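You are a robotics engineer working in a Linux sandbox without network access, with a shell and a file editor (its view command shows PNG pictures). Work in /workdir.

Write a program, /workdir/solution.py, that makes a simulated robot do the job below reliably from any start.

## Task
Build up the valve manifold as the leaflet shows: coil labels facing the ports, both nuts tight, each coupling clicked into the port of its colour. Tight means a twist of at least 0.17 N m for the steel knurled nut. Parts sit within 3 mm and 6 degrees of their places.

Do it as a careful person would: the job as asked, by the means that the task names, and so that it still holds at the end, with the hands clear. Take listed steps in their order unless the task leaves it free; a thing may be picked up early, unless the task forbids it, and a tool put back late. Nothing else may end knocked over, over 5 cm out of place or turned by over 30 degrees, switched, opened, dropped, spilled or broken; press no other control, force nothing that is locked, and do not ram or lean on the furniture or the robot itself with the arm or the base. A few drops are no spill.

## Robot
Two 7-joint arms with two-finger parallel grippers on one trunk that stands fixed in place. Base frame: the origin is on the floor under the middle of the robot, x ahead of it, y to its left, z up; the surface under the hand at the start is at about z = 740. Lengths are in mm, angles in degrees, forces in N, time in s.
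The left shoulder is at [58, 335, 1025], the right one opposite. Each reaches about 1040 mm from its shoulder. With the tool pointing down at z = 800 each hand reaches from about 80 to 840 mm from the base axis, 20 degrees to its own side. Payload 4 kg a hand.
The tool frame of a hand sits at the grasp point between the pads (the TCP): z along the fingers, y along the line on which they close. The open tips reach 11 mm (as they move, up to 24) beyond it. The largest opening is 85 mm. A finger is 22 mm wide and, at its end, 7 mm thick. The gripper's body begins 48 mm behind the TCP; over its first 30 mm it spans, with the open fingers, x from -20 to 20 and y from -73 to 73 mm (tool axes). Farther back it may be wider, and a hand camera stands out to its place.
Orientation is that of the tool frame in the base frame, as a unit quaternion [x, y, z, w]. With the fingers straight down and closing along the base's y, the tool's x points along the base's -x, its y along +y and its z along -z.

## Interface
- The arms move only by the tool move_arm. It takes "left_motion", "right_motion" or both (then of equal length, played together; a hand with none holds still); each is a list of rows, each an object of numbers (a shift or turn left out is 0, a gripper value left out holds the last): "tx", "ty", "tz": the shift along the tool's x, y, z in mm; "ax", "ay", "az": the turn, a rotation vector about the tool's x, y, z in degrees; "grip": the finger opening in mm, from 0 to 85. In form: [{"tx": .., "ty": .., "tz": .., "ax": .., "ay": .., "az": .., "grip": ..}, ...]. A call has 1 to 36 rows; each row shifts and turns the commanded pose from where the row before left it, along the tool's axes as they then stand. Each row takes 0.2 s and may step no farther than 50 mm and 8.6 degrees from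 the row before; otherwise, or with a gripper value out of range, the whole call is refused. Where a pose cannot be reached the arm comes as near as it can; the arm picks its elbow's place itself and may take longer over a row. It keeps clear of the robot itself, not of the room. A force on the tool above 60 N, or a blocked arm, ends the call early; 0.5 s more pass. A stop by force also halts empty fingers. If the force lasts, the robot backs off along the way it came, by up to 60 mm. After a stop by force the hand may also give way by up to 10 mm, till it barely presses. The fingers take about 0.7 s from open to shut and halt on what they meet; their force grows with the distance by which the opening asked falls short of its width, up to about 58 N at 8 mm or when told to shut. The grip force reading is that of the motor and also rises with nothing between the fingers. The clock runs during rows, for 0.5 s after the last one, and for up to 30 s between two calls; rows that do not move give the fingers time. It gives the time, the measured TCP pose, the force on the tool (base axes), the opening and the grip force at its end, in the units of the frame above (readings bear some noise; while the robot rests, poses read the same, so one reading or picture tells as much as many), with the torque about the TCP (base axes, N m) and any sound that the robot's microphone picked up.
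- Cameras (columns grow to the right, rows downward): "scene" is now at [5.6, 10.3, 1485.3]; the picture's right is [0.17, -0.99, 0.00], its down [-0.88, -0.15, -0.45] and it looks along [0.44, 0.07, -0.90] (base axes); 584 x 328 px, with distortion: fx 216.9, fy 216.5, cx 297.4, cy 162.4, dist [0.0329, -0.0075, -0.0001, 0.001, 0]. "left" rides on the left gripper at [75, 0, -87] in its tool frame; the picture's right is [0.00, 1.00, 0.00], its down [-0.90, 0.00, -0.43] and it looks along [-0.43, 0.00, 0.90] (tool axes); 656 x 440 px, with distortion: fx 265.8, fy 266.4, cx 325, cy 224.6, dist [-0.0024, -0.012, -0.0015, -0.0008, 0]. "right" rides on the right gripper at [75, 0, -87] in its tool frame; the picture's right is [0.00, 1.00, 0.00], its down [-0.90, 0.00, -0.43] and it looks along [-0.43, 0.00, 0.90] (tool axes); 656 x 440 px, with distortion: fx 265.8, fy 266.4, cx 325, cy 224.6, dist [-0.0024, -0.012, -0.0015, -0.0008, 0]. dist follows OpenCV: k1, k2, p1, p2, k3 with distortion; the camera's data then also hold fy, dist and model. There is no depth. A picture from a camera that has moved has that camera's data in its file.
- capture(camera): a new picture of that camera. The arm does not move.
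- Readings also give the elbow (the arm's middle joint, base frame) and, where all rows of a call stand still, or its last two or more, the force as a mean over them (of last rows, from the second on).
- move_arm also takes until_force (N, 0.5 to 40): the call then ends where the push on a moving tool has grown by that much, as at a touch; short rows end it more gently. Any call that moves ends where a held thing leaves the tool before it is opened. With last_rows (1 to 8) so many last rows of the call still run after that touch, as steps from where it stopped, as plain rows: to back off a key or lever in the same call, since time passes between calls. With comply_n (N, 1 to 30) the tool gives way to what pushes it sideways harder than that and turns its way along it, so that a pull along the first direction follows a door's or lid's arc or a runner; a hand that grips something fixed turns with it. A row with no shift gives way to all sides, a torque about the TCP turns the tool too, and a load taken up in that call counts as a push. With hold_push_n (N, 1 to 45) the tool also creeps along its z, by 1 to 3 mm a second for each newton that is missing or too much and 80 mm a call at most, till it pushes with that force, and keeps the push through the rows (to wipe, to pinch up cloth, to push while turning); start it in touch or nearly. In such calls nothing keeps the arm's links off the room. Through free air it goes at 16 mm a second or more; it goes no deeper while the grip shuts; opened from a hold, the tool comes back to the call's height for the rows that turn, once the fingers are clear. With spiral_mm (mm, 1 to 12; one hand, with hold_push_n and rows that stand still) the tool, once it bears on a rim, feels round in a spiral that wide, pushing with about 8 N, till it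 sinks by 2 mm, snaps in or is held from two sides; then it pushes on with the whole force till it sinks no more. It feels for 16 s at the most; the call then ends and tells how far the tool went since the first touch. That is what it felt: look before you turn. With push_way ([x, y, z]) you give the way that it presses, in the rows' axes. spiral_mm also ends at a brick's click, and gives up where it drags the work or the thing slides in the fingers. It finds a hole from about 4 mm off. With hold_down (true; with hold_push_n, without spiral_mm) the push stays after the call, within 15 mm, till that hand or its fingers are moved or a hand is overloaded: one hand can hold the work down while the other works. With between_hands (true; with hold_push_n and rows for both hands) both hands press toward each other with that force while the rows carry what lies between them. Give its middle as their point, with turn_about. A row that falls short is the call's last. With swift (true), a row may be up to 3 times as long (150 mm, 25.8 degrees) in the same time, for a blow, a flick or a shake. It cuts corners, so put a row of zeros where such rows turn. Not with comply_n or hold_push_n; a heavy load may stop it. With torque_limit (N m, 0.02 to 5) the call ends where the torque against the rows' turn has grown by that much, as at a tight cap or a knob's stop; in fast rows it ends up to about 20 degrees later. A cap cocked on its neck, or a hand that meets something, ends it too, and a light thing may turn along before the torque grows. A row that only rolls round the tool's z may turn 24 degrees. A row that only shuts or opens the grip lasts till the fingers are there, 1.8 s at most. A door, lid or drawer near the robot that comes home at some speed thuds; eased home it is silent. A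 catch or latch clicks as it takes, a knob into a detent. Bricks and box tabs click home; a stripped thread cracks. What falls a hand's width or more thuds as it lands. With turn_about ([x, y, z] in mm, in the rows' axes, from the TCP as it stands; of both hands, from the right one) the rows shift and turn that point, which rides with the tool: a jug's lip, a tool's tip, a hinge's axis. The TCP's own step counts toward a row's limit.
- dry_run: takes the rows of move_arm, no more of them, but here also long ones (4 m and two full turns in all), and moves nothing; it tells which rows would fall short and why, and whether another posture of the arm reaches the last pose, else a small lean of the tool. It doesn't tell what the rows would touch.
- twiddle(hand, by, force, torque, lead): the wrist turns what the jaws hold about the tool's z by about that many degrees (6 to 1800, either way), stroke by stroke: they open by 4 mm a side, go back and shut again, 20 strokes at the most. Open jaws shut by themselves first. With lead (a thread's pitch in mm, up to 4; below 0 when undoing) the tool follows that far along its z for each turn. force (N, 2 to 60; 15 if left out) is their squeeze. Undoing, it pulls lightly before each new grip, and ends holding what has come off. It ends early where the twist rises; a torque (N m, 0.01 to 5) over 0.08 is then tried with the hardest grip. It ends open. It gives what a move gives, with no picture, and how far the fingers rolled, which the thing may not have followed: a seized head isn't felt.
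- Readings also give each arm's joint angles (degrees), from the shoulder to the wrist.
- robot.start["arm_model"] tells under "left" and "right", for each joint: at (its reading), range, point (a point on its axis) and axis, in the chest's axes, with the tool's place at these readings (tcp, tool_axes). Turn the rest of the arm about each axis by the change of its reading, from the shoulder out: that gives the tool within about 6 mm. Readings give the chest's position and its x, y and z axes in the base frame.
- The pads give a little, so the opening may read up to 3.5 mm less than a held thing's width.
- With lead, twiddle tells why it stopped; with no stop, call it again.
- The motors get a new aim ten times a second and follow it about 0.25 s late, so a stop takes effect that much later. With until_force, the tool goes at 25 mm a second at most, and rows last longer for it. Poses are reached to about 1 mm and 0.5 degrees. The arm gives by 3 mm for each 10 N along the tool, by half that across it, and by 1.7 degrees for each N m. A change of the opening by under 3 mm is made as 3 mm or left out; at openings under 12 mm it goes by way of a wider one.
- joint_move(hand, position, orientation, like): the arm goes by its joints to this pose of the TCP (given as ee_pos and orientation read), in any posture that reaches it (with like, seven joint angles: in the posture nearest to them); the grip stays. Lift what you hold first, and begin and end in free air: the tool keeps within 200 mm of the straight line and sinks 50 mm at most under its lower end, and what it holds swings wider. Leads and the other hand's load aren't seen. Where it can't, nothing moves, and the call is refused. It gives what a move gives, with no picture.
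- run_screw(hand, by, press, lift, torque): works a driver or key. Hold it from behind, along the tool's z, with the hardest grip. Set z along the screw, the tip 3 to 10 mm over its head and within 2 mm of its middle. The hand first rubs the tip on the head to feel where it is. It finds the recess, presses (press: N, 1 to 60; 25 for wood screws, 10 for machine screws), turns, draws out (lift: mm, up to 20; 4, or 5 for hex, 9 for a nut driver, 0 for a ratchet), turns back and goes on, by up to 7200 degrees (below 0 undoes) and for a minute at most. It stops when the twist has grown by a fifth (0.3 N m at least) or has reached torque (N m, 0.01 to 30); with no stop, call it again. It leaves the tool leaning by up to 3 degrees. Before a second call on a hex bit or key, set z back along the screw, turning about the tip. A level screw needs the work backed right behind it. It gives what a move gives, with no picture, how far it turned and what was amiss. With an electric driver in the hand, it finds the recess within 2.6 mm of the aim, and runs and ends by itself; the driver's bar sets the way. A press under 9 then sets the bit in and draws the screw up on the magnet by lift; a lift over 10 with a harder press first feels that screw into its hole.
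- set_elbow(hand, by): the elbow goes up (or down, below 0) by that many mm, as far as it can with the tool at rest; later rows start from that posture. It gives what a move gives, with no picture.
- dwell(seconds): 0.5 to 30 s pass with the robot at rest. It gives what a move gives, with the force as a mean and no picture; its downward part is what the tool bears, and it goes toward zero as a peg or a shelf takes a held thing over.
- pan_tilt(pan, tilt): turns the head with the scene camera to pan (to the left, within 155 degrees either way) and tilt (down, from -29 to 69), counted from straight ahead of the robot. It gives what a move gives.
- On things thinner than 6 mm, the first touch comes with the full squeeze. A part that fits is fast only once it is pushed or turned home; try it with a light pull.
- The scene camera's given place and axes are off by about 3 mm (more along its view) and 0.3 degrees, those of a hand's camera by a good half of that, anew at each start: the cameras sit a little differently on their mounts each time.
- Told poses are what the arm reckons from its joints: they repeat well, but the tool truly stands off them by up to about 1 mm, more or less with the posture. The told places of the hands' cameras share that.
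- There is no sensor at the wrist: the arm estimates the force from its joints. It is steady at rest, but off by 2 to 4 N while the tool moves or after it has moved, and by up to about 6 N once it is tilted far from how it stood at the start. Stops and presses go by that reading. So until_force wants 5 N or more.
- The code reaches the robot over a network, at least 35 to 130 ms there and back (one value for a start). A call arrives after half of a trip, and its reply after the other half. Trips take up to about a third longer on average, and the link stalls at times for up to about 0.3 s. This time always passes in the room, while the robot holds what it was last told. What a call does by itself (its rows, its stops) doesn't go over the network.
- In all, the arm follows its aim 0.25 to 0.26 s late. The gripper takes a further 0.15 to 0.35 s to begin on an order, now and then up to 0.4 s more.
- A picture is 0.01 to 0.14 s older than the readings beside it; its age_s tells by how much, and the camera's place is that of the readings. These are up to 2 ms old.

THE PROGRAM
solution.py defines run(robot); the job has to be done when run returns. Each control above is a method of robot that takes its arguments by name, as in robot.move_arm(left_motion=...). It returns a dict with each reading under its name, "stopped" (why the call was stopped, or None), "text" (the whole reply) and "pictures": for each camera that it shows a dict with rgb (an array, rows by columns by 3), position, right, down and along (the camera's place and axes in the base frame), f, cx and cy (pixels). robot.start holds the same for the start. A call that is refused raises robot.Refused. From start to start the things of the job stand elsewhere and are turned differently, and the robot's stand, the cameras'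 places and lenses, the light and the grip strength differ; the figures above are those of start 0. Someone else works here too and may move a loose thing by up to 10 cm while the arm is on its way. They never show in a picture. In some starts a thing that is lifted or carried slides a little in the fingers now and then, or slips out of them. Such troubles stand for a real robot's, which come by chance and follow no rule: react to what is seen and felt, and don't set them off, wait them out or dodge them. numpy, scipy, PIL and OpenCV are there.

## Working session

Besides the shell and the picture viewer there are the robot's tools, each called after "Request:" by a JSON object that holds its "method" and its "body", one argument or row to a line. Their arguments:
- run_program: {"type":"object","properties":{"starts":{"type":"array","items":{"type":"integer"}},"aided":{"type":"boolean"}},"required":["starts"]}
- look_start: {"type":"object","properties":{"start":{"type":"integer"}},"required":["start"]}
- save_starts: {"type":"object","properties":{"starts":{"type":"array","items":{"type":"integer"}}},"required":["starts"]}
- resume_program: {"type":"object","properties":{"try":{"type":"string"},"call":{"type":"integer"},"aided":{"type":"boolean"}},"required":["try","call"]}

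Start 0 reads:
time: 0.0
left_ee_pos: [485.2, 244.9, 1065.2]
left_orientation: [0.0, 1.0, 0.0, 0.0]
left_contact_force: [0.0, 0.0, 0.0]
left_ft_torque: [0.0, 0.0, 0.0]
left_opening: 85.2
left_gripper_force: 0.1
left_joint angles: [-19.4, 23.1, -46.1, 81.3, 16.6, 82.6, 153.4]
left_elbow: [209.2, 390.1, 1414.0]
right_ee_pos: [507.5, -193.9, 1046.0]
right_orientation: [0.0, 1.0, 0.0, 0.0]
right_contact_force: [0.0, 0.0, 0.0]
right_ft_torque: [0.0, 0.0, 0.0]
right_opening: 85.2
right_gripper_force: 0.1
right_joint angles: [-10.8, 28.8, -45.9, 77.4, 20.4, 82.2, 145.8]
right_elbow: [254.0, -374.0, 1395.9]
chest position: [-0.0, -0.0, 1024.9]
chest axes: [[1.0, 0.0, 0.0], [0.0, 1.0, 0.0], [0.0, 0.0, 1.0]]
head pan, tilt: [9.5, 63.6]
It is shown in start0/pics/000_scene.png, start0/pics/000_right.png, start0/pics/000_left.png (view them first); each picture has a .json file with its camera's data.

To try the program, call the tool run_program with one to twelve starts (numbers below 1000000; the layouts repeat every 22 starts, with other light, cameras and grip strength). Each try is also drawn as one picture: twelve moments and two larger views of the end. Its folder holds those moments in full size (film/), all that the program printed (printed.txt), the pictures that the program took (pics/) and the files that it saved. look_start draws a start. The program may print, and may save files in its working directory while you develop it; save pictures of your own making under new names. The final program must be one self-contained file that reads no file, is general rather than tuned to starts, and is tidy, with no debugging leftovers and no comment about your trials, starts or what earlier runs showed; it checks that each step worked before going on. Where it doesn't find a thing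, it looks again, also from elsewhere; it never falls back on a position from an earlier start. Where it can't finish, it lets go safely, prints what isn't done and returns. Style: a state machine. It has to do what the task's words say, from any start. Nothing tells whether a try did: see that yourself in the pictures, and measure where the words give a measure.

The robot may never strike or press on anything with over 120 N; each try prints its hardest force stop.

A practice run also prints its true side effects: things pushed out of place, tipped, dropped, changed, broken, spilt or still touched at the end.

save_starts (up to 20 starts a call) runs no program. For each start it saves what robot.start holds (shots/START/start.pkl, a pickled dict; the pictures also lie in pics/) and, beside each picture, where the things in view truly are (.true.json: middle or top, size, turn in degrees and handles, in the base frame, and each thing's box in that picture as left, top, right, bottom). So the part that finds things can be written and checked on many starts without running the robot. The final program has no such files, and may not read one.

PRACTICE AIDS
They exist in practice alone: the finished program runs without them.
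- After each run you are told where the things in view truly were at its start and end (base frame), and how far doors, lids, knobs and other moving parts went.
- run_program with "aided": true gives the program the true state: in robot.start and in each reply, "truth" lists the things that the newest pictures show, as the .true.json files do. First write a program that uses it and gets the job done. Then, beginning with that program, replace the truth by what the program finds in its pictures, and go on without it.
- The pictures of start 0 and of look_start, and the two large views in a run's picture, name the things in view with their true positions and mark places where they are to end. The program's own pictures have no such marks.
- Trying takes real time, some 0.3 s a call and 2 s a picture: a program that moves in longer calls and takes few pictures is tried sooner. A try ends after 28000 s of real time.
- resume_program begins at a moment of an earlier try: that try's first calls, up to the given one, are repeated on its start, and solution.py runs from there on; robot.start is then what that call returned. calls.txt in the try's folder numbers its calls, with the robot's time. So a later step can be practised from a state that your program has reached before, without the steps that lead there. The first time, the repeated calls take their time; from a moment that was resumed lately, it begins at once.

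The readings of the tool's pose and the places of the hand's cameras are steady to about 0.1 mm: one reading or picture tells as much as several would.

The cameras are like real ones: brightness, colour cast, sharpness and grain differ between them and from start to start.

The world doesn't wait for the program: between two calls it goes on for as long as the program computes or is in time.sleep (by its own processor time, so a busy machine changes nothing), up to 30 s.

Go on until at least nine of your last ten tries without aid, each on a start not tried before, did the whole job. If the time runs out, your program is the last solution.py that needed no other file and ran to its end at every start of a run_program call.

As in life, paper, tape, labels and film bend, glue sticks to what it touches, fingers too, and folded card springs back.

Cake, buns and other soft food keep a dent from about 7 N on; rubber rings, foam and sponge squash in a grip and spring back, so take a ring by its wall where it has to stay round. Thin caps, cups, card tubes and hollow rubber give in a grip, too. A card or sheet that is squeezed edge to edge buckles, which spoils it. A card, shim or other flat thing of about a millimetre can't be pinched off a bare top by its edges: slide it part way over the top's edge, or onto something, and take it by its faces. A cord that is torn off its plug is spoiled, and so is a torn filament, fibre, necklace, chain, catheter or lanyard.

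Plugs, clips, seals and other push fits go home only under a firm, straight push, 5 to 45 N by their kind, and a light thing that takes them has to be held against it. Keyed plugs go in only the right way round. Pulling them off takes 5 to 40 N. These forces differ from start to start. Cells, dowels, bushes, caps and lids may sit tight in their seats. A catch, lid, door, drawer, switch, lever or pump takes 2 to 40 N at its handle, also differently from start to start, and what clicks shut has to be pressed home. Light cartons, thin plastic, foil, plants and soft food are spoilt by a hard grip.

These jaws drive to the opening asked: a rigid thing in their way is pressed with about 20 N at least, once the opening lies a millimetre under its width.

```bash
cd /workdir; ls -laR . | head -50; cat start0/pics/*.json; nproc; free -g; python3 -c "import cv2, scipy, numpy; print(cv2.__version__, scipy.__version__, numpy.__version__)"
```

```text
.:
total 16
drwxr-xr-x  4 agent agent 4096 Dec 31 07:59 .
drwxr-xr-x 22 root  root  4096 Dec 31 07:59 ..
drwxr-xr-x  2 agent agent 4096 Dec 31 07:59 pics
drwxr-xr-x  3 agent agent 4096 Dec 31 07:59 start0

./pics:
total 8
drwxr-xr-x 2 agent agent 4096 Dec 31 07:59 .
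drwxr-xr-x 4 agent agent 4096 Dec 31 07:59 ..

./start0:
total 12
drwxr-xr-x 3 agent agent 4096 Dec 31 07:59 .
drwxr-xr-x 4 agent agent 4096 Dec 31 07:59 ..
drwxr-xr-x 2 agent agent 4096 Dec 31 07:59 pics

./start0/pics:
total 1120
drwxr-xr-x 2 agent agent   4096 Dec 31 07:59 .
drwxr-xr-x 3 agent agent   4096 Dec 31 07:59 ..
-rw-r--r-- 1 agent agent    275 Jan  1  1970 000_left.json
-rw-r--r-- 1 agent agent 382762 Jan  1  1970 000_left.png
-rw-r--r-- 1 agent agent    271 Jan  1  1970 000_right.json
-rw-r--r-- 1 agent agent 423254 Jan  1  1970 000_right.png
-rw-r--r-- 1 agent agent    270 Jan  1  1970 000_scene.json
-rw-r--r-- 1 agent agent 311402 Jan  1  1970 000_scene.png
{"position": [411.3, 245.1, 1152.7], "right": [-0.0002, 1.0, -0.0007], "down": [0.9035, 0.0004, 0.4288], "along": [0.4288, -0.0005, -0.9035], "f": 265.8, "cx": 325.0, "cy": 224.6, "fy": 266.4, "dist": [-0.0024, -0.012, -0.0015, -0.0008, 0], "model": "radial", "age_s": 0.042}{"position": [432.1, -193.5, 1133.3], "right": [0.0005, 1.0, -0.001], "down": [0.9036, 0.0, 0.4283], "along": [0.4283, -0.0011, -0.9036], "f": 265.8, "cx": 325.0, "cy": 224.6, "fy": 266.4, "dist": [-0.0024, -0.012, -0.0015, -0.0008, 0], "model": "radial", "age_s": 0.024}{"position": [5.6, 10.3, 1485.3], "right": [0.1655, -0.9862, 0.0], "down": [-0.8832, -0.1482, -0.445], "along": [0.4389, 0.0736, -0.8955], "f": 216.9, "cx": 297.4, "cy": 162.4, "fy": 216.5, "dist": [0.0329, -0.0075, -0.0001, 0.001, 0], "model": "radial", "age_s": 0.029}2
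               total        used        free      shared  buff/cache   available
Mem:               3           0           3           0           0           3
Swap:              0           0           0
4.12.0 1.16.1 2.3.5
```

View /workdir/start0/pics/000_scene.png

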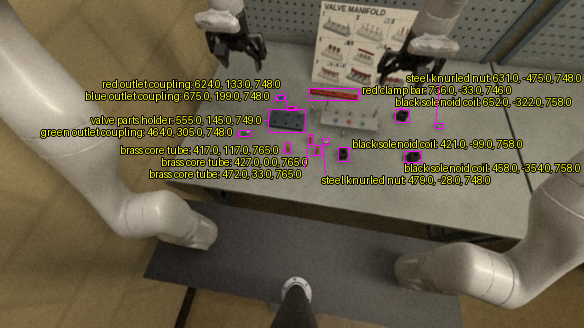

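View /workdir/start0/pics/000_right.png

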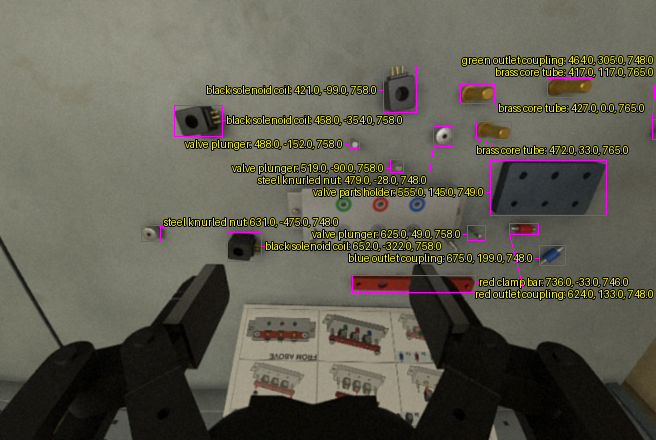

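View /workdir/start0/pics/000_left.png

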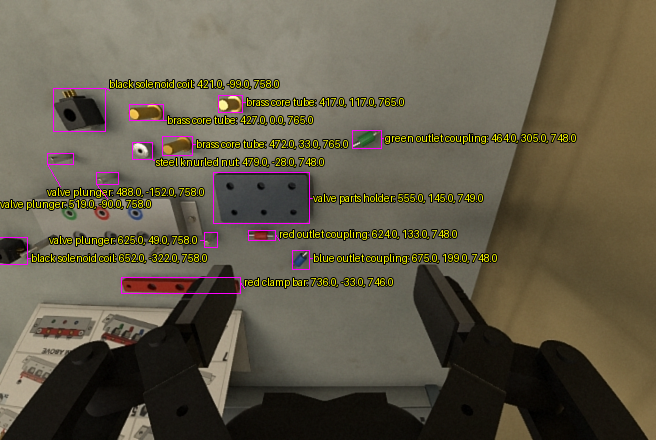

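Request:
{"method": "save_starts", "body": {
  "starts": [0,1,2,3,4,5,6,7,8,9,10,11]
}}

```text
shots/0: start.pkl, pics/000_scene.true.json, pics/000_right.true.json, pics/000_left.true.json
shots/1: start.pkl, pics/000_scene.true.json, pics/000_right.true.json, pics/000_left.true.json
shots/2: start.pkl, pics/000_scene.true.json, pics/000_right.true.json, pics/000_left.true.json
shots/3: start.pkl, pics/000_scene.true.json, pics/000_right.true.json, pics/000_left.true.json
shots/4: start.pkl, pics/000_scene.true.json, pics/000_right.true.json, pics/000_left.true.json
shots/5: start.pkl, pics/000_scene.true.json, pics/000_right.true.json, pics/000_left.true.json
shots/6: start.pkl, pics/000_scene.true.json, pics/000_right.true.json, pics/000_left.true.json
shots/7: start.pkl, pics/000_scene.true.json, pics/000_right.true.json, pics/000_left.true.json
shots/8: start.pkl, pics/000_scene.true.json, pics/000_right.true.json, pics/000_left.true.json
shots/9: start.pkl, pics/000_scene.true.json, pics/000_right.true.json, pics/000_left.true.json
shots/10: start.pkl, pics/000_scene.true.json, pics/000_right.true.json, pics/000_left.true.json
shots/11: start.pkl, pics/000_scene.true.json, pics/000_right.true.json, pics/000_left.true.json
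```

Request:
{"method": "look_start", "body": {
  "start": 1
}}

```text
time: 0.0
left_ee_pos: [514.4, 175.4, 1027.8]
left_orientation: [0.0, 1.0, 0.0, 0.0]
left_contact_force: [0.0, 0.0, 0.0]
left_ft_torque: [0.0, 0.0, 0.0]
left_opening: 85.2
left_gripper_force: 0.0
left_joint angles: [-9.2, 31.7, -47.9, 77.5, 23.3, 80.7, 142.0]
left_elbow: [272.9, 371.7, 1384.8]
right_ee_pos: [433.6, -152.1, 1063.3]
right_orientation: [0.0, 1.0, 0.0, 0.0]
right_contact_force: [0.0, 0.0, 0.0]
right_ft_torque: [0.0, 0.0, 0.0]
right_opening: 85.2
right_gripper_force: 0.0
right_joint angles: [-4.5, 19.1, -41.7, 85.3, 12.8, 80.5, 142.2]
right_elbow: [193.0, -346.9, 1423.9]
chest position: [0.1, 0.2, 1024.7]
chest axes: [[1.0, 0.0, 0.0], [0.0, 1.0, 0.0], [0.0, 0.0, 1.0]]
head pan, tilt: [-25.5, 53.7]
pictures: runs/002_start1/pics/000_scene.png, runs/002_start1/pics/000_right.png, runs/002_start1/pics/000_left.png
```

```bash
cd /workdir; ls shots/0 shots/0/pics; cat shots/0/pics/000_scene.true.json; echo; python3 -c "
import pickle
d=pickle.load(open('shots/0/start.pkl','rb'))
for k,v in d.items():
    if k=='pictures':
        for c,p in v.items(): print(c,{a:(b if a!='rgb' else b.shape) for a,b in p.items()})
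    else: print(k,repr(v))
"; pip list 2>/dev/null; which gcc g++ cc
```

```text
shots/0:
pics
start.pkl

shots/0/pics:
000_left.json
000_left.png
000_left.true.json
000_right.json
000_right.png
000_right.true.json
000_scene.json
000_scene.png
000_scene.true.json
{"time_s": 0.0, "things": [{"name": "valve plunger", "centre": [488.0, -152.0, 758.0], "size": [10.0, 10.0, 36.0], "yaw": 24.0, "tilt": 0, "foot_top_z": [740.0, 776.0]}, {"name": "brass core tube", "centre": [417.0, 117.0, 765.0], "size": [22.0, 21.0, 50.0], "yaw": 82.0, "tilt": 0, "foot_top_z": [740.0, 790.0], "box": [285, 142, 290, 153]}, {"name": "black solenoid coil", "centre": [652.0, -322.0, 758.0], "size": [32.0, 49.0, 36.0], "yaw": -7.0, "tilt": 0, "foot_top_z": [740.0, 776.0], "box": [395, 109, 409, 122]}, {"name": "valve plunger", "centre": [625.0, 49.0, 758.0], "size": [10.0, 10.0, 36.0], "yaw": 47.0, "tilt": 0, "foot_top_z": [740.0, 776.0]}, {"name": "brass core tube", "centre": [427.0, 0.0, 765.0], "size": [22.0, 21.0, 50.0], "yaw": 38.0, "tilt": 0, "foot_top_z": [740.0, 790.0], "box": [314, 145, 320, 155]}, {"name": "black solenoid coil", "centre": [458.0, -354.0, 758.0], "size": [32.0, 49.0, 36.0], "yaw": 10.0, "tilt": 0, "foot_top_z": [740.0, 776.0], "box": [404, 151, 421, 162]}, {"name": "valve plunger", "centre": [519.0, -90.0, 758.0], "size": [10.0, 10.0, 36.0], "yaw": -125.0, "tilt": 0, "foot_top_z": [740.0, 776.0]}, {"name": "brass core tube", "centre": [472.0, 33.0, 765.0], "size": [22.0, 21.0, 50.0], "yaw": 2.0, "tilt": 0, "foot_top_z": [740.0, 790.0], "box": [308, 134, 313, 144]}, {"name": "black solenoid coil", "centre": [421.0, -99.0, 758.0], "size": [32.0, 49.0, 36.0], "yaw": 101.0, "tilt": 0, "foot_top_z": [740.0, 776.0], "box": [338, 147, 348, 161]}, {"name": "red clamp bar", "centre":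 [736.0, -33.0, 746.0], "size": [220.0, 26.0, 12.0], "yaw": -91.0, "tilt": 0, "foot_top_z": [740.0, 752.0], "box": [309, 88, 358, 100]}, {"name": "blue outlet coupling", "centre": [675.0, 199.0, 748.0], "size": [16.0, 16.0, 45.0], "yaw": 142.0, "tilt": 90, "foot_top_z": [740.0, 756.0], "box": [276, 95, 284, 100]}, {"name": "red outlet coupling", "centre": [624.0, 133.0, 748.0], "size": [16.0, 16.0, 45.0], "yaw": -93.0, "tilt": 90, "foot_top_z": [740.0, 756.0], "box": [287, 106, 297, 110]}, {"name": "green outlet coupling", "centre": [464.0, 305.0, 748.0], "size": [16.0, 16.0, 45.0], "yaw": -61.0, "tilt": 90, "foot_top_z": [740.0, 756.0], "box": [239, 130, 250, 136]}, {"name": "steel knurled nut", "centre": [479.0, -28.0, 748.0], "size": [24.0, 24.0, 17.0], "yaw": 47.0, "tilt": 0, "foot_top_z": [740.0, 757.0], "box": [322, 138, 329, 144]}, {"name": "steel knurled nut", "centre": [631.0, -475.0, 748.0], "size": [24.0, 24.0, 17.0], "yaw": 13.0, "tilt": 0, "foot_top_z": [740.0, 757.0], "box": [435, 123, 443, 128]}, {"name": "valve parts holder", "centre": [555.0, 145.0, 749.0], "size": [144.0, 80.0, 18.0], "yaw": -90.0, "tilt": 0, "foot_top_z": [740.0, 758.0], "box": [268, 109, 305, 132]}]}
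stopped None
text 'time: 0.0\nleft_ee_pos: [485.2, 244.9, 1065.2]\nleft_orientation: [0.0, 1.0, 0.0, 0.0]\nleft_contact_force: [0.0, 0.0, 0.0]\nleft_ft_torque: [0.0, 0.0, 0.0]\nleft_opening: 85.2\nleft_gripper_force: 0.1\nleft_joint angles: [-19.4, 23.1, -46.1, 81.3, 16.6, 82.6, 153.4]\nleft_elbow: [209.2, 390.1, 1414.0]\nright_ee_pos: [507.5, -193.9, 1046.0]\nright_orientation: [0.0, 1.0, 0.0, 0.0]\nright_contact_force: [0.0, 0.0, 0.0]\nright_ft_torque: [0.0, 0.0, 0.0]\nright_opening: 85.2\nright_gripper_force: 0.1\nright_joint angles: [-10.8, 28.8, -45.9, 77.4, 20.4, 82.2, 145.8]\nright_elbow: [254.0, -374.0, 1395.9]\nchest position: [-0.0, -0.0, 1024.9]\nchest axes: [[1.0, 0.0, 0.0], [0.0, 1.0, 0.0], [0.0, 0.0, 1.0]]\nhead pan, tilt: [9.5, 63.6]'
time 0.0
left_ee_pos [485.2, 244.9, 1065.2]
left_orientation [0.0, 1.0, 0.0, 0.0]
left_contact_force [0.0, 0.0, 0.0]
left_ft_torque [0.0, 0.0, 0.0]
left_opening 85.2
left_gripper_force 0.1
left_joint angles [-19.4, 23.1, -46.1, 81.3, 16.6, 82.6, 153.4]
left_elbow [209.2, 390.1, 1414.0]
right_ee_pos [507.5, -193.9, 1046.0]
right_orientation [0.0, 1.0, 0.0, 0.0]
right_contact_force [0.0, 0.0, 0.0]
right_ft_torque [0.0, 0.0, 0.0]
right_opening 85.2
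right_gripper_force 0.1
right_joint angles [-10.8, 28.8, -45.9, 77.4, 20.4, 82.2, 145.8]
right_elbow [254.0, -374.0, 1395.9]
chest position [-0.0, -0.0, 1024.9]
chest axes [[1.0, 0.0, 0.0], [0.0, 1.0, 0.0], [0.0, 0.0, 1.0]]
head pan, tilt [9.5, 63.6]
scene {'position': array([   5.6,   10.3, 1485.3]), 'right': array([ 0.1655, -0.9862,  0.    ]), 'down': array([-0.8832, -0.1482, -0.445 ]), 'along': array([ 0.4389,  0.0736, -0.8955]), 'f': 216.9, 'cx': 297.4, 'cy': 162.4, 'fy': 216.5, 'dist': array([ 0.0329, -0.0075, -0.0001,  0.001 ,  0.    ]), 'model': 'radial', 'age_s': 0.029, 'rgb': (328, 584, 3)}
right {'position': array([ 432.1, -193.5, 1133.3]), 'right': array([ 5.e-04,  1.e+00, -1.e-03]), 'down': array([0.9036, 0.    , 0.4283]), 'along': array([ 0.4283, -0.0011, -0.9036]), 'f': 265.8, 'cx': 325.0, 'cy': 224.6, 'fy': 266.4, 'dist': array([-0.0024, -0.012 , -0.0015, -0.0008,  0.    ]), 'model': 'radial', 'age_s': 0.024, 'rgb': (440, 656, 3)}
left {'position': array([ 411.3,  245.1, 1152.7]), 'right': array([-2.e-04,  1.e+00, -7.e-04]), 'down': array([9.035e-01, 4.000e-04, 4.288e-01]), 'along': array([ 4.288e-01, -5.000e-04, -9.035e-01]), 'f': 265.8, 'cx': 325.0, 'cy': 224.6, 'fy': 266.4, 'dist': array([-0.0024, -0.012 , -0.0015, -0.0008,  0.    ]), 'model': 'radial', 'age_s': 0.042, 'rgb': (440, 656, 3)}
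arm_model {'left': {'at': [-19.38, 23.06, -46.13, 81.33, 16.56, 82.55, 153.42], 'range': [[-175.0, 175.0], [-126.0, 126.0], [-175.0, 175.0], [2.0, 145.0], [-175.0, 175.0], [-117.0, 117.0], [-175.0, 175.0]], 'point': [[60.0, 330.0, -128.4], [58.2, 335.1, 0.0], [133.8, 368.4, 193.6], [209.0, 390.2, 388.9], [391.3, 292.1, 363.7], [485.2, 245.0, 350.0], [485.1, 244.9, 182.5]], 'axis': [[0.0, 0.0, -1.0], [-0.3318, 0.9434, 0.0], [0.3695, 0.1299, 0.9201], [0.3959, 0.8738, -0.2824], [0.8868, -0.4436, -0.1296], [0.4474, 0.8943, 0.0002], [0.0001, 0.0002, -1.0]], 'slides': [False, False, False, False, False, False, False], 'tcp': [485.1, 244.9, 40.5], 'tool_axes': [[-1.0, 0.0, -0.0001], [0.0, 1.0, 0.0002], [0.0001, 0.0002, -1.0]]}, 'right': {'at': [-10.83, 28.76, -45.94, 77.39, 20.41, 82.23, 145.76], 'range': [[-175.0, 175.0], [-126.0, 126.0], [-175.0, 175.0], [2.0, 145.0], [-175.0, 175.0], [-117.0, 117.0], [-175.0, 175.0]], 'point': [[60.0, -330.0, -128.4], [59.0, -335.3, 0.0], [157.2, -360.6, 184.4], [253.5, -374.5, 371.1], [421.2, -253.2, 345.1], [507.9, -194.0, 330.8], [507.8, -193.8, 163.3]], 'axis': [[0.0, 0.0, 1.0], [0.1879, 0.9822, 0.0], [-0.4726, 0.0904, -0.8766], [-0.4881, 0.8014, 0.3458], [-0.8193, -0.5573, 0.1352], [-0.5624, 0.8269, 0.0002], [0.0001, -0.0002, 1.0]], 'slides': [False, False, False, False, False, False, False], 'tcp': [507.7, -193.8, 21.3], 'tool_axes': [[-1.0, 0.0004, 0.0001], [0.0004, 1.0, 0.0002], [-0.0001, 0.0002, -1.0]]}}which: no gcc in (/usr/local/sbin:/usr/local/bin:/usr/sbin:/usr/bin:/sbin:/bin)
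which: no g++ in (/usr/local/sbin:/usr/local/bin:/usr/sbin:/usr/bin:/sbin:/bin)
which: no cc in (/usr/local/sbin:/usr/local/bin:/usr/sbin:/usr/bin:/sbin:/bin)
```

View /workdir/runs/002_start1/pics/000_scene.png

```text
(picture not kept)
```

Request:
{"method": "save_starts", "body": {
  "starts": [12,13,14,15,16,17,18,19,20,21,22,23,44,45]
}}

```text
shots/12: start.pkl, pics/000_scene.true.json, pics/000_right.true.json, pics/000_left.true.json
shots/13: start.pkl, pics/000_scene.true.json, pics/000_right.true.json, pics/000_left.true.json
shots/14: start.pkl, pics/000_scene.true.json, pics/000_right.true.json, pics/000_left.true.json
shots/15: start.pkl, pics/000_scene.true.json, pics/000_right.true.json, pics/000_left.true.json
shots/16: start.pkl, pics/000_scene.true.json, pics/000_right.true.json, pics/000_left.true.json
shots/17: start.pkl, pics/000_scene.true.json, pics/000_right.true.json, pics/000_left.true.json
shots/18: start.pkl, pics/000_scene.true.json, pics/000_right.true.json, pics/000_left.true.json
shots/19: start.pkl, pics/000_scene.true.json, pics/000_right.true.json, pics/000_left.true.json
shots/20: start.pkl, pics/000_scene.true.json, pics/000_right.true.json, pics/000_left.true.json
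shots/21: start.pkl, pics/000_scene.true.json, pics/000_right.true.json, pics/000_left.true.json
shots/22: start.pkl, pics/000_scene.true.json, pics/000_right.true.json, pics/000_left.true.json
shots/23: start.pkl, pics/000_scene.true.json, pics/000_right.true.json, pics/000_left.true.json
shots/44: start.pkl, pics/000_scene.true.json, pics/000_right.true.json, pics/000_left.true.json
shots/45: start.pkl, pics/000_scene.true.json, pics/000_right.true.json, pics/000_left.true.json
```

```bash
cd /workdir; cat > /tmp/tab.py <<'E'
import json,glob,pickle
for s in sorted(int(p.split('/')[1]) for p in glob.glob('shots/*')):
    th={}
    for c in ['scene','left','right']:
        j=json.load(open(f'shots/{s}/pics/000_{c}.true.json'))
        for t in j['things']:
            th[(t['name'],tuple(t['centre']))]=t
    d=pickle.load(open(f'shots/{s}/start.pkl','rb'))
    print('==',s,len(th),d['chest position'],d['head pan, tilt'],d['left_ee_pos'],d['right_ee_pos'],[k for k in j if k not in('things','time_s')])
    print('  '+'; '.join(f"{k[0].split()[-1] if 'coupl' not in k[0] else k[0].split()[0]} {int(k[1][0])},{int(k[1][1])},{int(k[1][2])} y{int(t['yaw'])}"+(f" t{t['tilt']}" if t['tilt'] else '') for k,t in sorted(th.items())))
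E
python3 /tmp/tab.py
```

```text
== 0 16 [-0.0, -0.0, 1024.9] [9.5, 63.6] [485.2, 244.9, 1065.2] [507.5, -193.9, 1046.0] []
  coil 421,-99,758 y101; coil 458,-354,758 y10; coil 652,-322,758 y-7; blue 675,199,748 y142 t90; tube 417,117,765 y82; tube 427,0,765 y38; tube 472,33,765 y2; green 464,305,748 y-61 t90; bar 736,-33,746 y-91; red 624,133,748 y-93 t90; nut 479,-28,748 y47; nut 631,-475,748 y13; holder 555,145,749 y-90; plunger 488,-152,758 y24; plunger 519,-90,758 y-125; plunger 625,49,758 y47
== 1 16 [0.1, 0.2, 1024.7] [-25.5, 53.7] [514.4, 175.4, 1027.8] [433.6, -152.1, 1063.3] []
  coil 583,-298,758 y32; coil 681,-342,758 y12; coil 754,-127,758 y137; blue 373,105,748 y-112 t90; tube 439,-85,765 y-50; tube 500,-137,765 y81; tube 678,122,765 y19; green 531,-16,748 y-115 t90; bar 672,-18,746 y82; red 454,-212,748 y5 t90; nut 646,-455,748 y73; nut 755,29,748 y171; holder 555,145,749 y-90; plunger 456,-140,758 y-70; plunger 627,181,758 y164; plunger 739,188,758 y-39
== 2 15 [0.1, -0.1, 1024.8] [-31.6, 50.9] [506.3, 196.8, 1045.5] [478.1, -258.8, 1034.9] []
  coil 602,-415,758 y-43; coil 743,-458,758 y-71; coil 754,-324,758 y57; blue 604,-36,748 y-98 t90; tube 630,78,765 y-169; tube 757,-125,765 y73; tube 820,108,765 y-74; green 698,-45,748 y54 t90; bar 438,-212,746 y128; red 668,-218,748 y-40 t90; nut 340,-419,748 y57; nut 757,-173,748 y-52; holder 555,45,749 y-90; plunger 464,-72,758 y137; plunger 550,169,758 y108
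== 3 16 [-0.0, -0.0, 1024.9] [-9.2, 54.1] [490.2, 314.4, 1027.6] [450.2, -93.4, 1030.5] []
  coil 453,-142,758 y-19; coil 495,-431,758 y-158; coil 707,-404,758 y-169; blue 459,166,748 y27 t90; tube 485,27,765 y54; tube 528,-50,765 y111; tube 774,-102,765 y8; green 484,284,748 y119 t90; bar 695,-30,746 y101; red 616,107,748 y86 t90; nut 555,-410,748 y170; nut 686,-237,748 y40; holder 612,195,749 y-108; plunger 390,43,758 y82; plunger 541,66,758 y47; plunger 605,247,763 y125
== 4 16 [0.0, 0.2, 1024.9] [-10.3, 52.8] [444.4, 119.1, 1105.5] [404.9, -218.7, 1099.5] []
  coil 413,-288,758 y13; coil 657,-387,758 y118; coil 777,-440,758 y-15; blue 479,-277,748 y-62 t90; tube 473,-162,765 y158; tube 623,199,765 y-32; tube 664,-59,765 y48; green 419,-101,748 y-180 t90; bar 710,-230,746 y-90; red 519,-137,748 y69 t90; nut 655,-508,748 y158; nut 724,-370,748 y79; holder 555,45,749 y-90; plunger 399,75,758 y-153; plunger 525,160,758 y131; plunger 676,-264,758 y-19
== 5 16 [-0.1, -0.0, 1025.0] [-6.5, 52.1] [428.0, 168.3, 1095.8] [423.0, -180.4, 1081.9] []
  coil 462,-187,758 y-84; coil 623,-441,758 y81; coil 666,-313,758 y-56; blue 456,39,748 y-165 t90; tube 463,113,765 y119; tube 539,-117,765 y-99; tube 547,-52,765 y98; green 543,23,748 y30 t90; bar 775,-166,746 y90; red 810,251,748 y-82 t90; nut 575,-277,748 y-17; nut 796,-329,748 y174; holder 605,145,749 y-90; plunger 496,-55,758 y10; plunger 678,322,758 y124; plunger 726,112,758 y-44
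== 6 16 [0.2, 0.1, 1024.7] [-17.1, 56.4] [444.0, 120.7, 1113.1] [415.6, -196.7, 1112.3] []
  coil 420,-383,758 y169; coil 674,-285,758 y52; coil 720,-442,758 y-170; blue 715,158,748 y66 t90; tube 349,162,765 y-162; tube 705,-157,765 y152; tube 714,10,765 y127; green 663,-45,748 y-111 t90; bar 415,-67,746 y106; red 664,-105,748 y-37 t90; nut 381,-232,748 y129; nut 557,-326,748 y-175; holder 555,145,749 y-90; plunger 510,35,758 y67; plunger 544,-38,758 y-55; plunger 649,83,758 y-23
== 7 16 [-0.1, 0.0, 1024.8] [-13.1, 52.0] [533.6, 101.1, 1022.5] [475.8, -263.2, 1023.3] []
  coil 512,-224,758 y-98; coil 568,-419,758 y-88; coil 688,-543,758 y72; blue 693,31,748 y-112 t90; tube 412,-121,765 y149; tube 578,193,765 y70; tube 761,38,765 y-21; green 514,-64,748 y-139 t90; bar 736,-228,746 y88; red 685,-36,748 y50 t90; nut 598,-369,748 y-160; nut 690,-462,748 y-58; holder 605,45,749 y-90; plunger 482,-143,758 y86; plunger 512,35,758 y-49; plunger 823,96,758 y111
== 8 16 [-0.1, -0.0, 1024.8] [-0.9, 54.1] [498.9, 216.0, 1026.6] [503.0, -204.9, 1039.7] []
  coil 386,-61,758 y24; coil 593,-294,758 y10; coil 748,-393,758 y21; blue 396,223,748 y-171 t90; tube 444,-42,765 y51; tube 636,191,765 y-40; tube 751,157,765 y154; green 507,53,748 y-140 t90; bar 719,-118,746 y91; red 437,302,748 y-29 t90; nut 673,-166,748 y-11; nut 675,51,748 y-165; holder 555,195,749 y-90; plunger 434,35,758 y26; plunger 622,320,758 y79; plunger 767,57,758 y-144
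== 9 16 [0.1, -0.2, 1024.9] [-15.4, 53.2] [426.5, 172.3, 1073.3] [428.6, -166.4, 1113.8] []
  coil 400,-423,758 y5; coil 490,-251,758 y158; coil 700,-299,758 y-133; blue 672,-123,748 y89 t90; tube 455,-75,765 y155; tube 534,-189,765 y103; tube 580,161,765 y-20; green 706,8,748 y106 t90; bar 844,47,746 y-39; red 394,-2,748 y-115 t90; nut 497,-449,748 y-42; nut 780,-179,748 y-46; holder 555,45,749 y-90; plunger 383,59,758 y178; plunger 469,-30,758 y131; plunger 723,-74,758 y31
== 10 16 [-0.1, -0.0, 1024.7] [-19.7, 52.2] [454.0, 73.3, 1024.7] [458.7, -291.8, 1043.5] []
  coil 397,-251,758 y53; coil 411,-185,758 y99; coil 508,-365,758 y-15; blue 721,-51,748 y96 t90; tube 463,-249,765 y-167; tube 469,-23,765 y28; tube 480,-152,765 y-28; green 531,-185,748 y-116 t90; bar 721,-299,746 y-84; red 672,-252,748 y-88 t90; nut 424,-431,748 y-100; nut 594,-384,748 y69; holder 555,45,749 y-90; plunger 741,-150,758 y-160; plunger 757,50,758 y-167; plunger 763,-50,758 y-72
== 11 16 [0.0, -0.0, 1024.8] [-3.3, 54.6] [439.4, 135.2, 1092.3] [413.6, -200.8, 1092.5] []
  coil 435,-183,758 y84; coil 440,-265,758 y89; coil 755,-468,758 y16; blue 486,-45,748 y-164 t90; tube 695,102,765 y-172; tube 698,214,765 y-119; tube 752,-89,765 y4; green 652,166,748 y75 t90; bar 683,-206,746 y-93; red 466,115,748 y96 t90; nut 614,-394,748 y-47; nut 768,-35,748 y25; holder 555,95,749 y-90; plunger 471,-107,758 y-92; plunger 529,-109,745 y80 t90; plunger 709,-68,758 y-103
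== 12 16 [-0.1, -0.1, 1024.6] [-23.0, 54.7] [439.2, 135.6, 1057.9] [480.2, -254.4, 1015.8] []
  coil 397,-481,758 y-58; coil 526,-249,758 y-32; coil 592,-499,758 y20; blue 781,-28,748 y-103 t90; tube 507,-30,765 y56; tube 768,-142,765 y89; tube 822,125,765 y160; green 831,42,748 y77 t90; bar 431,-132,746 y147; red 752,122,748 y136 t90; nut 695,-379,748 y-11; nut 741,-189,748 y106; holder 605,45,749 y-90; plunger 559,-131,758 y116; plunger 685,11,758 y-84; plunger 688,46,758 y-21
== 13 16 [0.1, -0.1, 1025.0] [-11.4, 53.9] [454.5, 69.8, 1043.3] [476.8, -408.3, 1065.1] []
  coil 399,-255,758 y137; coil 590,-455,758 y74; coil 767,-425,758 y2; blue 468,-142,748 y96 t90; tube 516,-149,765 y-179; tube 633,17,765 y-88; tube 640,66,765 y157; green 791,8,748 y50 t90; bar 728,-166,746 y-86; red 502,-292,748 y-49 t90; nut 576,-386,748 y-39; nut 638,-529,748 y-125; holder 555,45,749 y-90; plunger 488,-199,758 y-142; plunger 526,-117,758 y91; plunger 680,-174,758 y169
== 14 16 [-0.1, 0.1, 1024.9] [-13.5, 51.5] [444.8, 117.7, 1090.5] [453.4, -300.0, 1063.2] []
  coil 585,-417,758 y-134; coil 659,-608,758 y6; coil 720,-486,758 y-17; blue 598,157,748 y137 t90; tube 508,-268,765 y-166; tube 707,9,765 y118; tube 786,49,765 y6; green 710,-106,748 y65 t90; bar 724,-318,746 y-135; red 652,-88,748 y-26 t90; nut 439,-123,748 y-132; nut 595,-514,748 y41; holder 555,45,749 y-90; plunger 513,156,758 y-112; plunger 545,148,758 y36; plunger 769,-118,758 y107
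== 15 16 [-0.0, -0.3, 1024.7] [-16.3, 55.6] [437.7, 142.2, 1086.2] [488.5, -238.5, 1066.3] []
  coil 636,-361,758 y-128; coil 691,-167,758 y166; coil 756,-337,758 y59; blue 482,23,748 y-121 t90; tube 335,74,765 y-131; tube 651,57,765 y-55; tube 755,-15,765 y-154; green 735,141,748 y127 t90; bar 525,-200,746 y-96; red 418,114,748 y-5 t90; nut 454,-414,748 y148; nut 771,-256,748 y-177; holder 555,145,749 y-90; plunger 477,-75,758 y154; plunger 670,162,758 y150; plunger 719,-45,758 y-159
== 16 16 [-0.0, 0.0, 1024.8] [-35.0, 50.3] [497.6, 218.6, 1031.7] [411.4, -205.3, 1079.1] []
  coil 367,-496,758 y140; coil 494,-384,758 y137; coil 686,-352,758 y-18; blue 356,63,748 y12 t90; tube 479,-308,765 y130; tube 644,6,765 y-16; tube 788,-26,765 y170; green 736,50,748 y-76 t90; bar 691,-192,746 y80; red 710,-37,748 y124 t90; nut 508,-260,748 y120; nut 778,-192,748 y143; holder 555,45,749 y-90; plunger 462,4,758 y-118; plunger 677,157,758 y179; plunger 685,45,758 y118
== 17 16 [0.0, -0.1, 1024.8] [-21.3, 52.5] [444.6, 116.0, 1104.2] [406.2, -215.7, 1115.2] []
  coil 458,-127,758 y12; coil 617,-519,758 y2; coil 731,-420,758 y24; blue 689,-42,748 y29 t90; tube 488,-251,765 y145; tube 654,101,765 y3; tube 777,14,765 y178; green 640,166,748 y-68 t90; bar 464,-431,746 y-152; red 432,-51,748 y-157 t90; nut 705,-241,748 y-2; nut 734,-305,748 y90; holder 555,45,749 y-90; plunger 411,-144,758 y165; plunger 500,140,758 y-87; plunger 666,28,758 y-59
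== 18 16 [-0.0, 0.0, 1024.8] [-6.8, 52.8] [442.7, 127.0, 1108.7] [391.5, -241.3, 1122.6] []
  coil 500,-49,758 y157; coil 546,-371,758 y86; coil 791,-430,758 y25; blue 610,242,748 y-126 t90; tube 389,33,765 y129; tube 547,-110,765 y-5; tube 635,-343,765 y-133; green 732,98,748 y104 t90; bar 749,-108,746 y89; red 573,-166,748 y33 t90; nut 735,-365,748 y-78; nut 807,-345,748 y43; holder 624,107,749 y-71; plunger 411,-86,758 y17; plunger 702,68,745 y101 t90; plunger 707,-176,758 y-59
== 19 16 [0.2, 0.0, 1024.8] [-27.8, 59.1] [443.0, 122.1, 1082.1] [501.2, -209.7, 1043.7] []
  coil 502,-396,758 y-82; coil 645,-604,758 y-137; coil 698,-403,758 y96; blue 430,-209,748 y143 t90; tube 341,-137,765 y163; tube 535,-199,765 y-44; tube 709,111,765 y-43; green 661,-82,748 y-175 t90; bar 734,-225,746 y-95; red 481,-305,748 y-177 t90; nut 384,-447,748 y66; nut 592,-430,748 y-62; holder 555,45,749 y-90; plunger 438,1,758 y154; plunger 514,204,758 y74; plunger 551,144,758 y-7
== 20 16 [0.0, -0.0, 1024.6] [-8.8, 51.0] [420.2, 187.3, 1117.7] [490.7, -232.5, 1059.2] []
  coil 424,-360,758 y-147; coil 591,-356,758 y-51; coil 826,-252,758 y27; blue 790,89,748 y-144 t90; tube 487,-46,765 y0; tube 587,-213,765 y97; tube 796,-116,765 y-80; green 450,83,748 y31 t90; bar 732,-231,746 y82; red 812,-184,748 y-37 t90; nut 524,-224,748 y-177; nut 595,-567,748 y64; holder 605,95,749 y-90; plunger 462,2,758 y128; plunger 656,215,758 y-80; plunger 714,67,758 y116
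== 21 16 [-0.1, -0.0, 1024.7] [-9.4, 51.7] [444.0, 121.6, 1037.5] [438.3, -321.6, 1069.0] []
  coil 531,-50,758 y161; coil 549,-262,758 y100; coil 744,-546,758 y-171; blue 735,-53,748 y113 t90; tube 454,58,765 y143; tube 536,-133,765 y-5; tube 731,120,765 y153; green 791,-11,748 y-41 t90; bar 825,-240,746 y-99; red 602,-112,748 y-119 t90; nut 614,-512,748 y6; nut 763,-226,748 y120; holder 655,45,749 y-90; plunger 551,11,758 y120; plunger 623,-278,758 y-87; plunger 661,166,758 y55
== 22 16 [0.1, -0.1, 1024.8] [-11.4, 56.1] [435.2, 147.7, 1046.9] [516.0, -169.8, 1031.1] []
  coil 421,-99,758 y101; coil 458,-354,758 y10; coil 652,-322,758 y-7; blue 675,199,748 y142 t90; tube 417,117,765 y82; tube 427,0,765 y38; tube 472,32,765 y2; green 464,305,748 y-61 t90; bar 736,-33,746 y-91; red 624,133,748 y-93 t90; nut 479,-28,748 y47; nut 630,-475,748 y13; holder 555,145,749 y-90; plunger 488,-152,758 y24; plunger 519,-90,758 y-125; plunger 625,49,758 y47
== 23 16 [-0.0, 0.1, 1024.8] [-7.9, 54.2] [513.9, 177.8, 1041.8] [512.2, -182.5, 1015.9] []
  coil 583,-298,758 y32; coil 681,-342,758 y12; coil 754,-127,758 y137; blue 373,105,748 y-112 t90; tube 439,-85,765 y-50; tube 500,-138,765 y81; tube 678,122,765 y19; green 531,-16,748 y-115 t90; bar 672,-18,746 y82; red 454,-212,748 y5 t90; nut 646,-455,748 y73; nut 755,29,748 y171; holder 555,145,749 y-90; plunger 456,-140,758 y-70; plunger 627,180,758 y164; plunger 739,188,758 y-39
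== 44 16 [-0.1, 0.2, 1024.7] [-5.6, 50.1] [493.3, 228.1, 1049.9] [478.6, -257.1, 1022.7] []
  coil 421,-99,758 y101; coil 458,-354,758 y10; coil 652,-322,758 y-7; blue 675,199,748 y142 t90; tube 417,117,765 y82; tube 427,0,765 y38; tube 472,32,765 y2; green 464,305,748 y-61 t90; bar 736,-33,746 y-91; red 624,133,748 y-93 t90; nut 479,-28,748 y47; nut 630,-475,748 y13; holder 555,145,749 y-90; plunger 488,-152,758 y24; plunger 519,-90,758 y-125; plunger 625,49,758 y47
== 45 16 [-0.0, -0.0, 1024.8] [-13.2, 55.5] [507.5, 194.4, 1025.7] [436.8, -145.4, 1063.4] []
  coil 583,-298,758 y32; coil 681,-342,758 y12; coil 754,-127,758 y137; blue 373,105,748 y-112 t90; tube 439,-85,765 y-50; tube 500,-138,765 y81; tube 678,122,765 y19; green 531,-16,748 y-115 t90; bar 672,-18,746 y82; red 454,-212,748 y5 t90; nut 646,-455,748 y73; nut 755,29,748 y171; holder 555,145,749 y-90; plunger 456,-140,758 y-70; plunger 627,180,758 y164; plunger 739,188,758 y-39
```

```bash
cd /workdir; ls; mkdir -p dev view; cat > dev/mont.py <<'E'
import sys,cv2,numpy as np
out=sys.argv[1]; cols=int(sys.argv[2]); sc=float(sys.argv[3])
ims=[cv2.imread(p) for p in sys.argv[4:]]
ims=[cv2.resize(i,None,fx=sc,fy=sc,interpolation=cv2.INTER_CUBIC if sc>1 else cv2.INTER_AREA) for i in ims]
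H=max(i.shape[0] for i in ims);W=max(i.shape[1] for i in ims)
rows=(len(ims)+cols-1)//cols
M=np.zeros((rows*H,cols*W,3),np.uint8)
for k,i in enumerate(ims):
    r,c=divmod(k,cols); M[r*H:r*H+i.shape[0],c*W:c*W+i.shape[1]]=i
    cv2.putText(M,sys.argv[4+k][-34:],(c*W+3,r*H+12),0,0.4,(0,255,255),1)
cv2.imwrite(out,M)
E
python3 dev/mont.py view/a.png 2 1.3 shots/3/pics/000_left.png shots/3/pics/000_right.png shots/11/pics/000_left.png shots/11/pics/000_right.png; python3 dev/mont.py view/b.png 2 1.5 shots/{2,3,11,18,21,14}/pics/000_scene.png
```

```text
pics
runs
shots
start0
```

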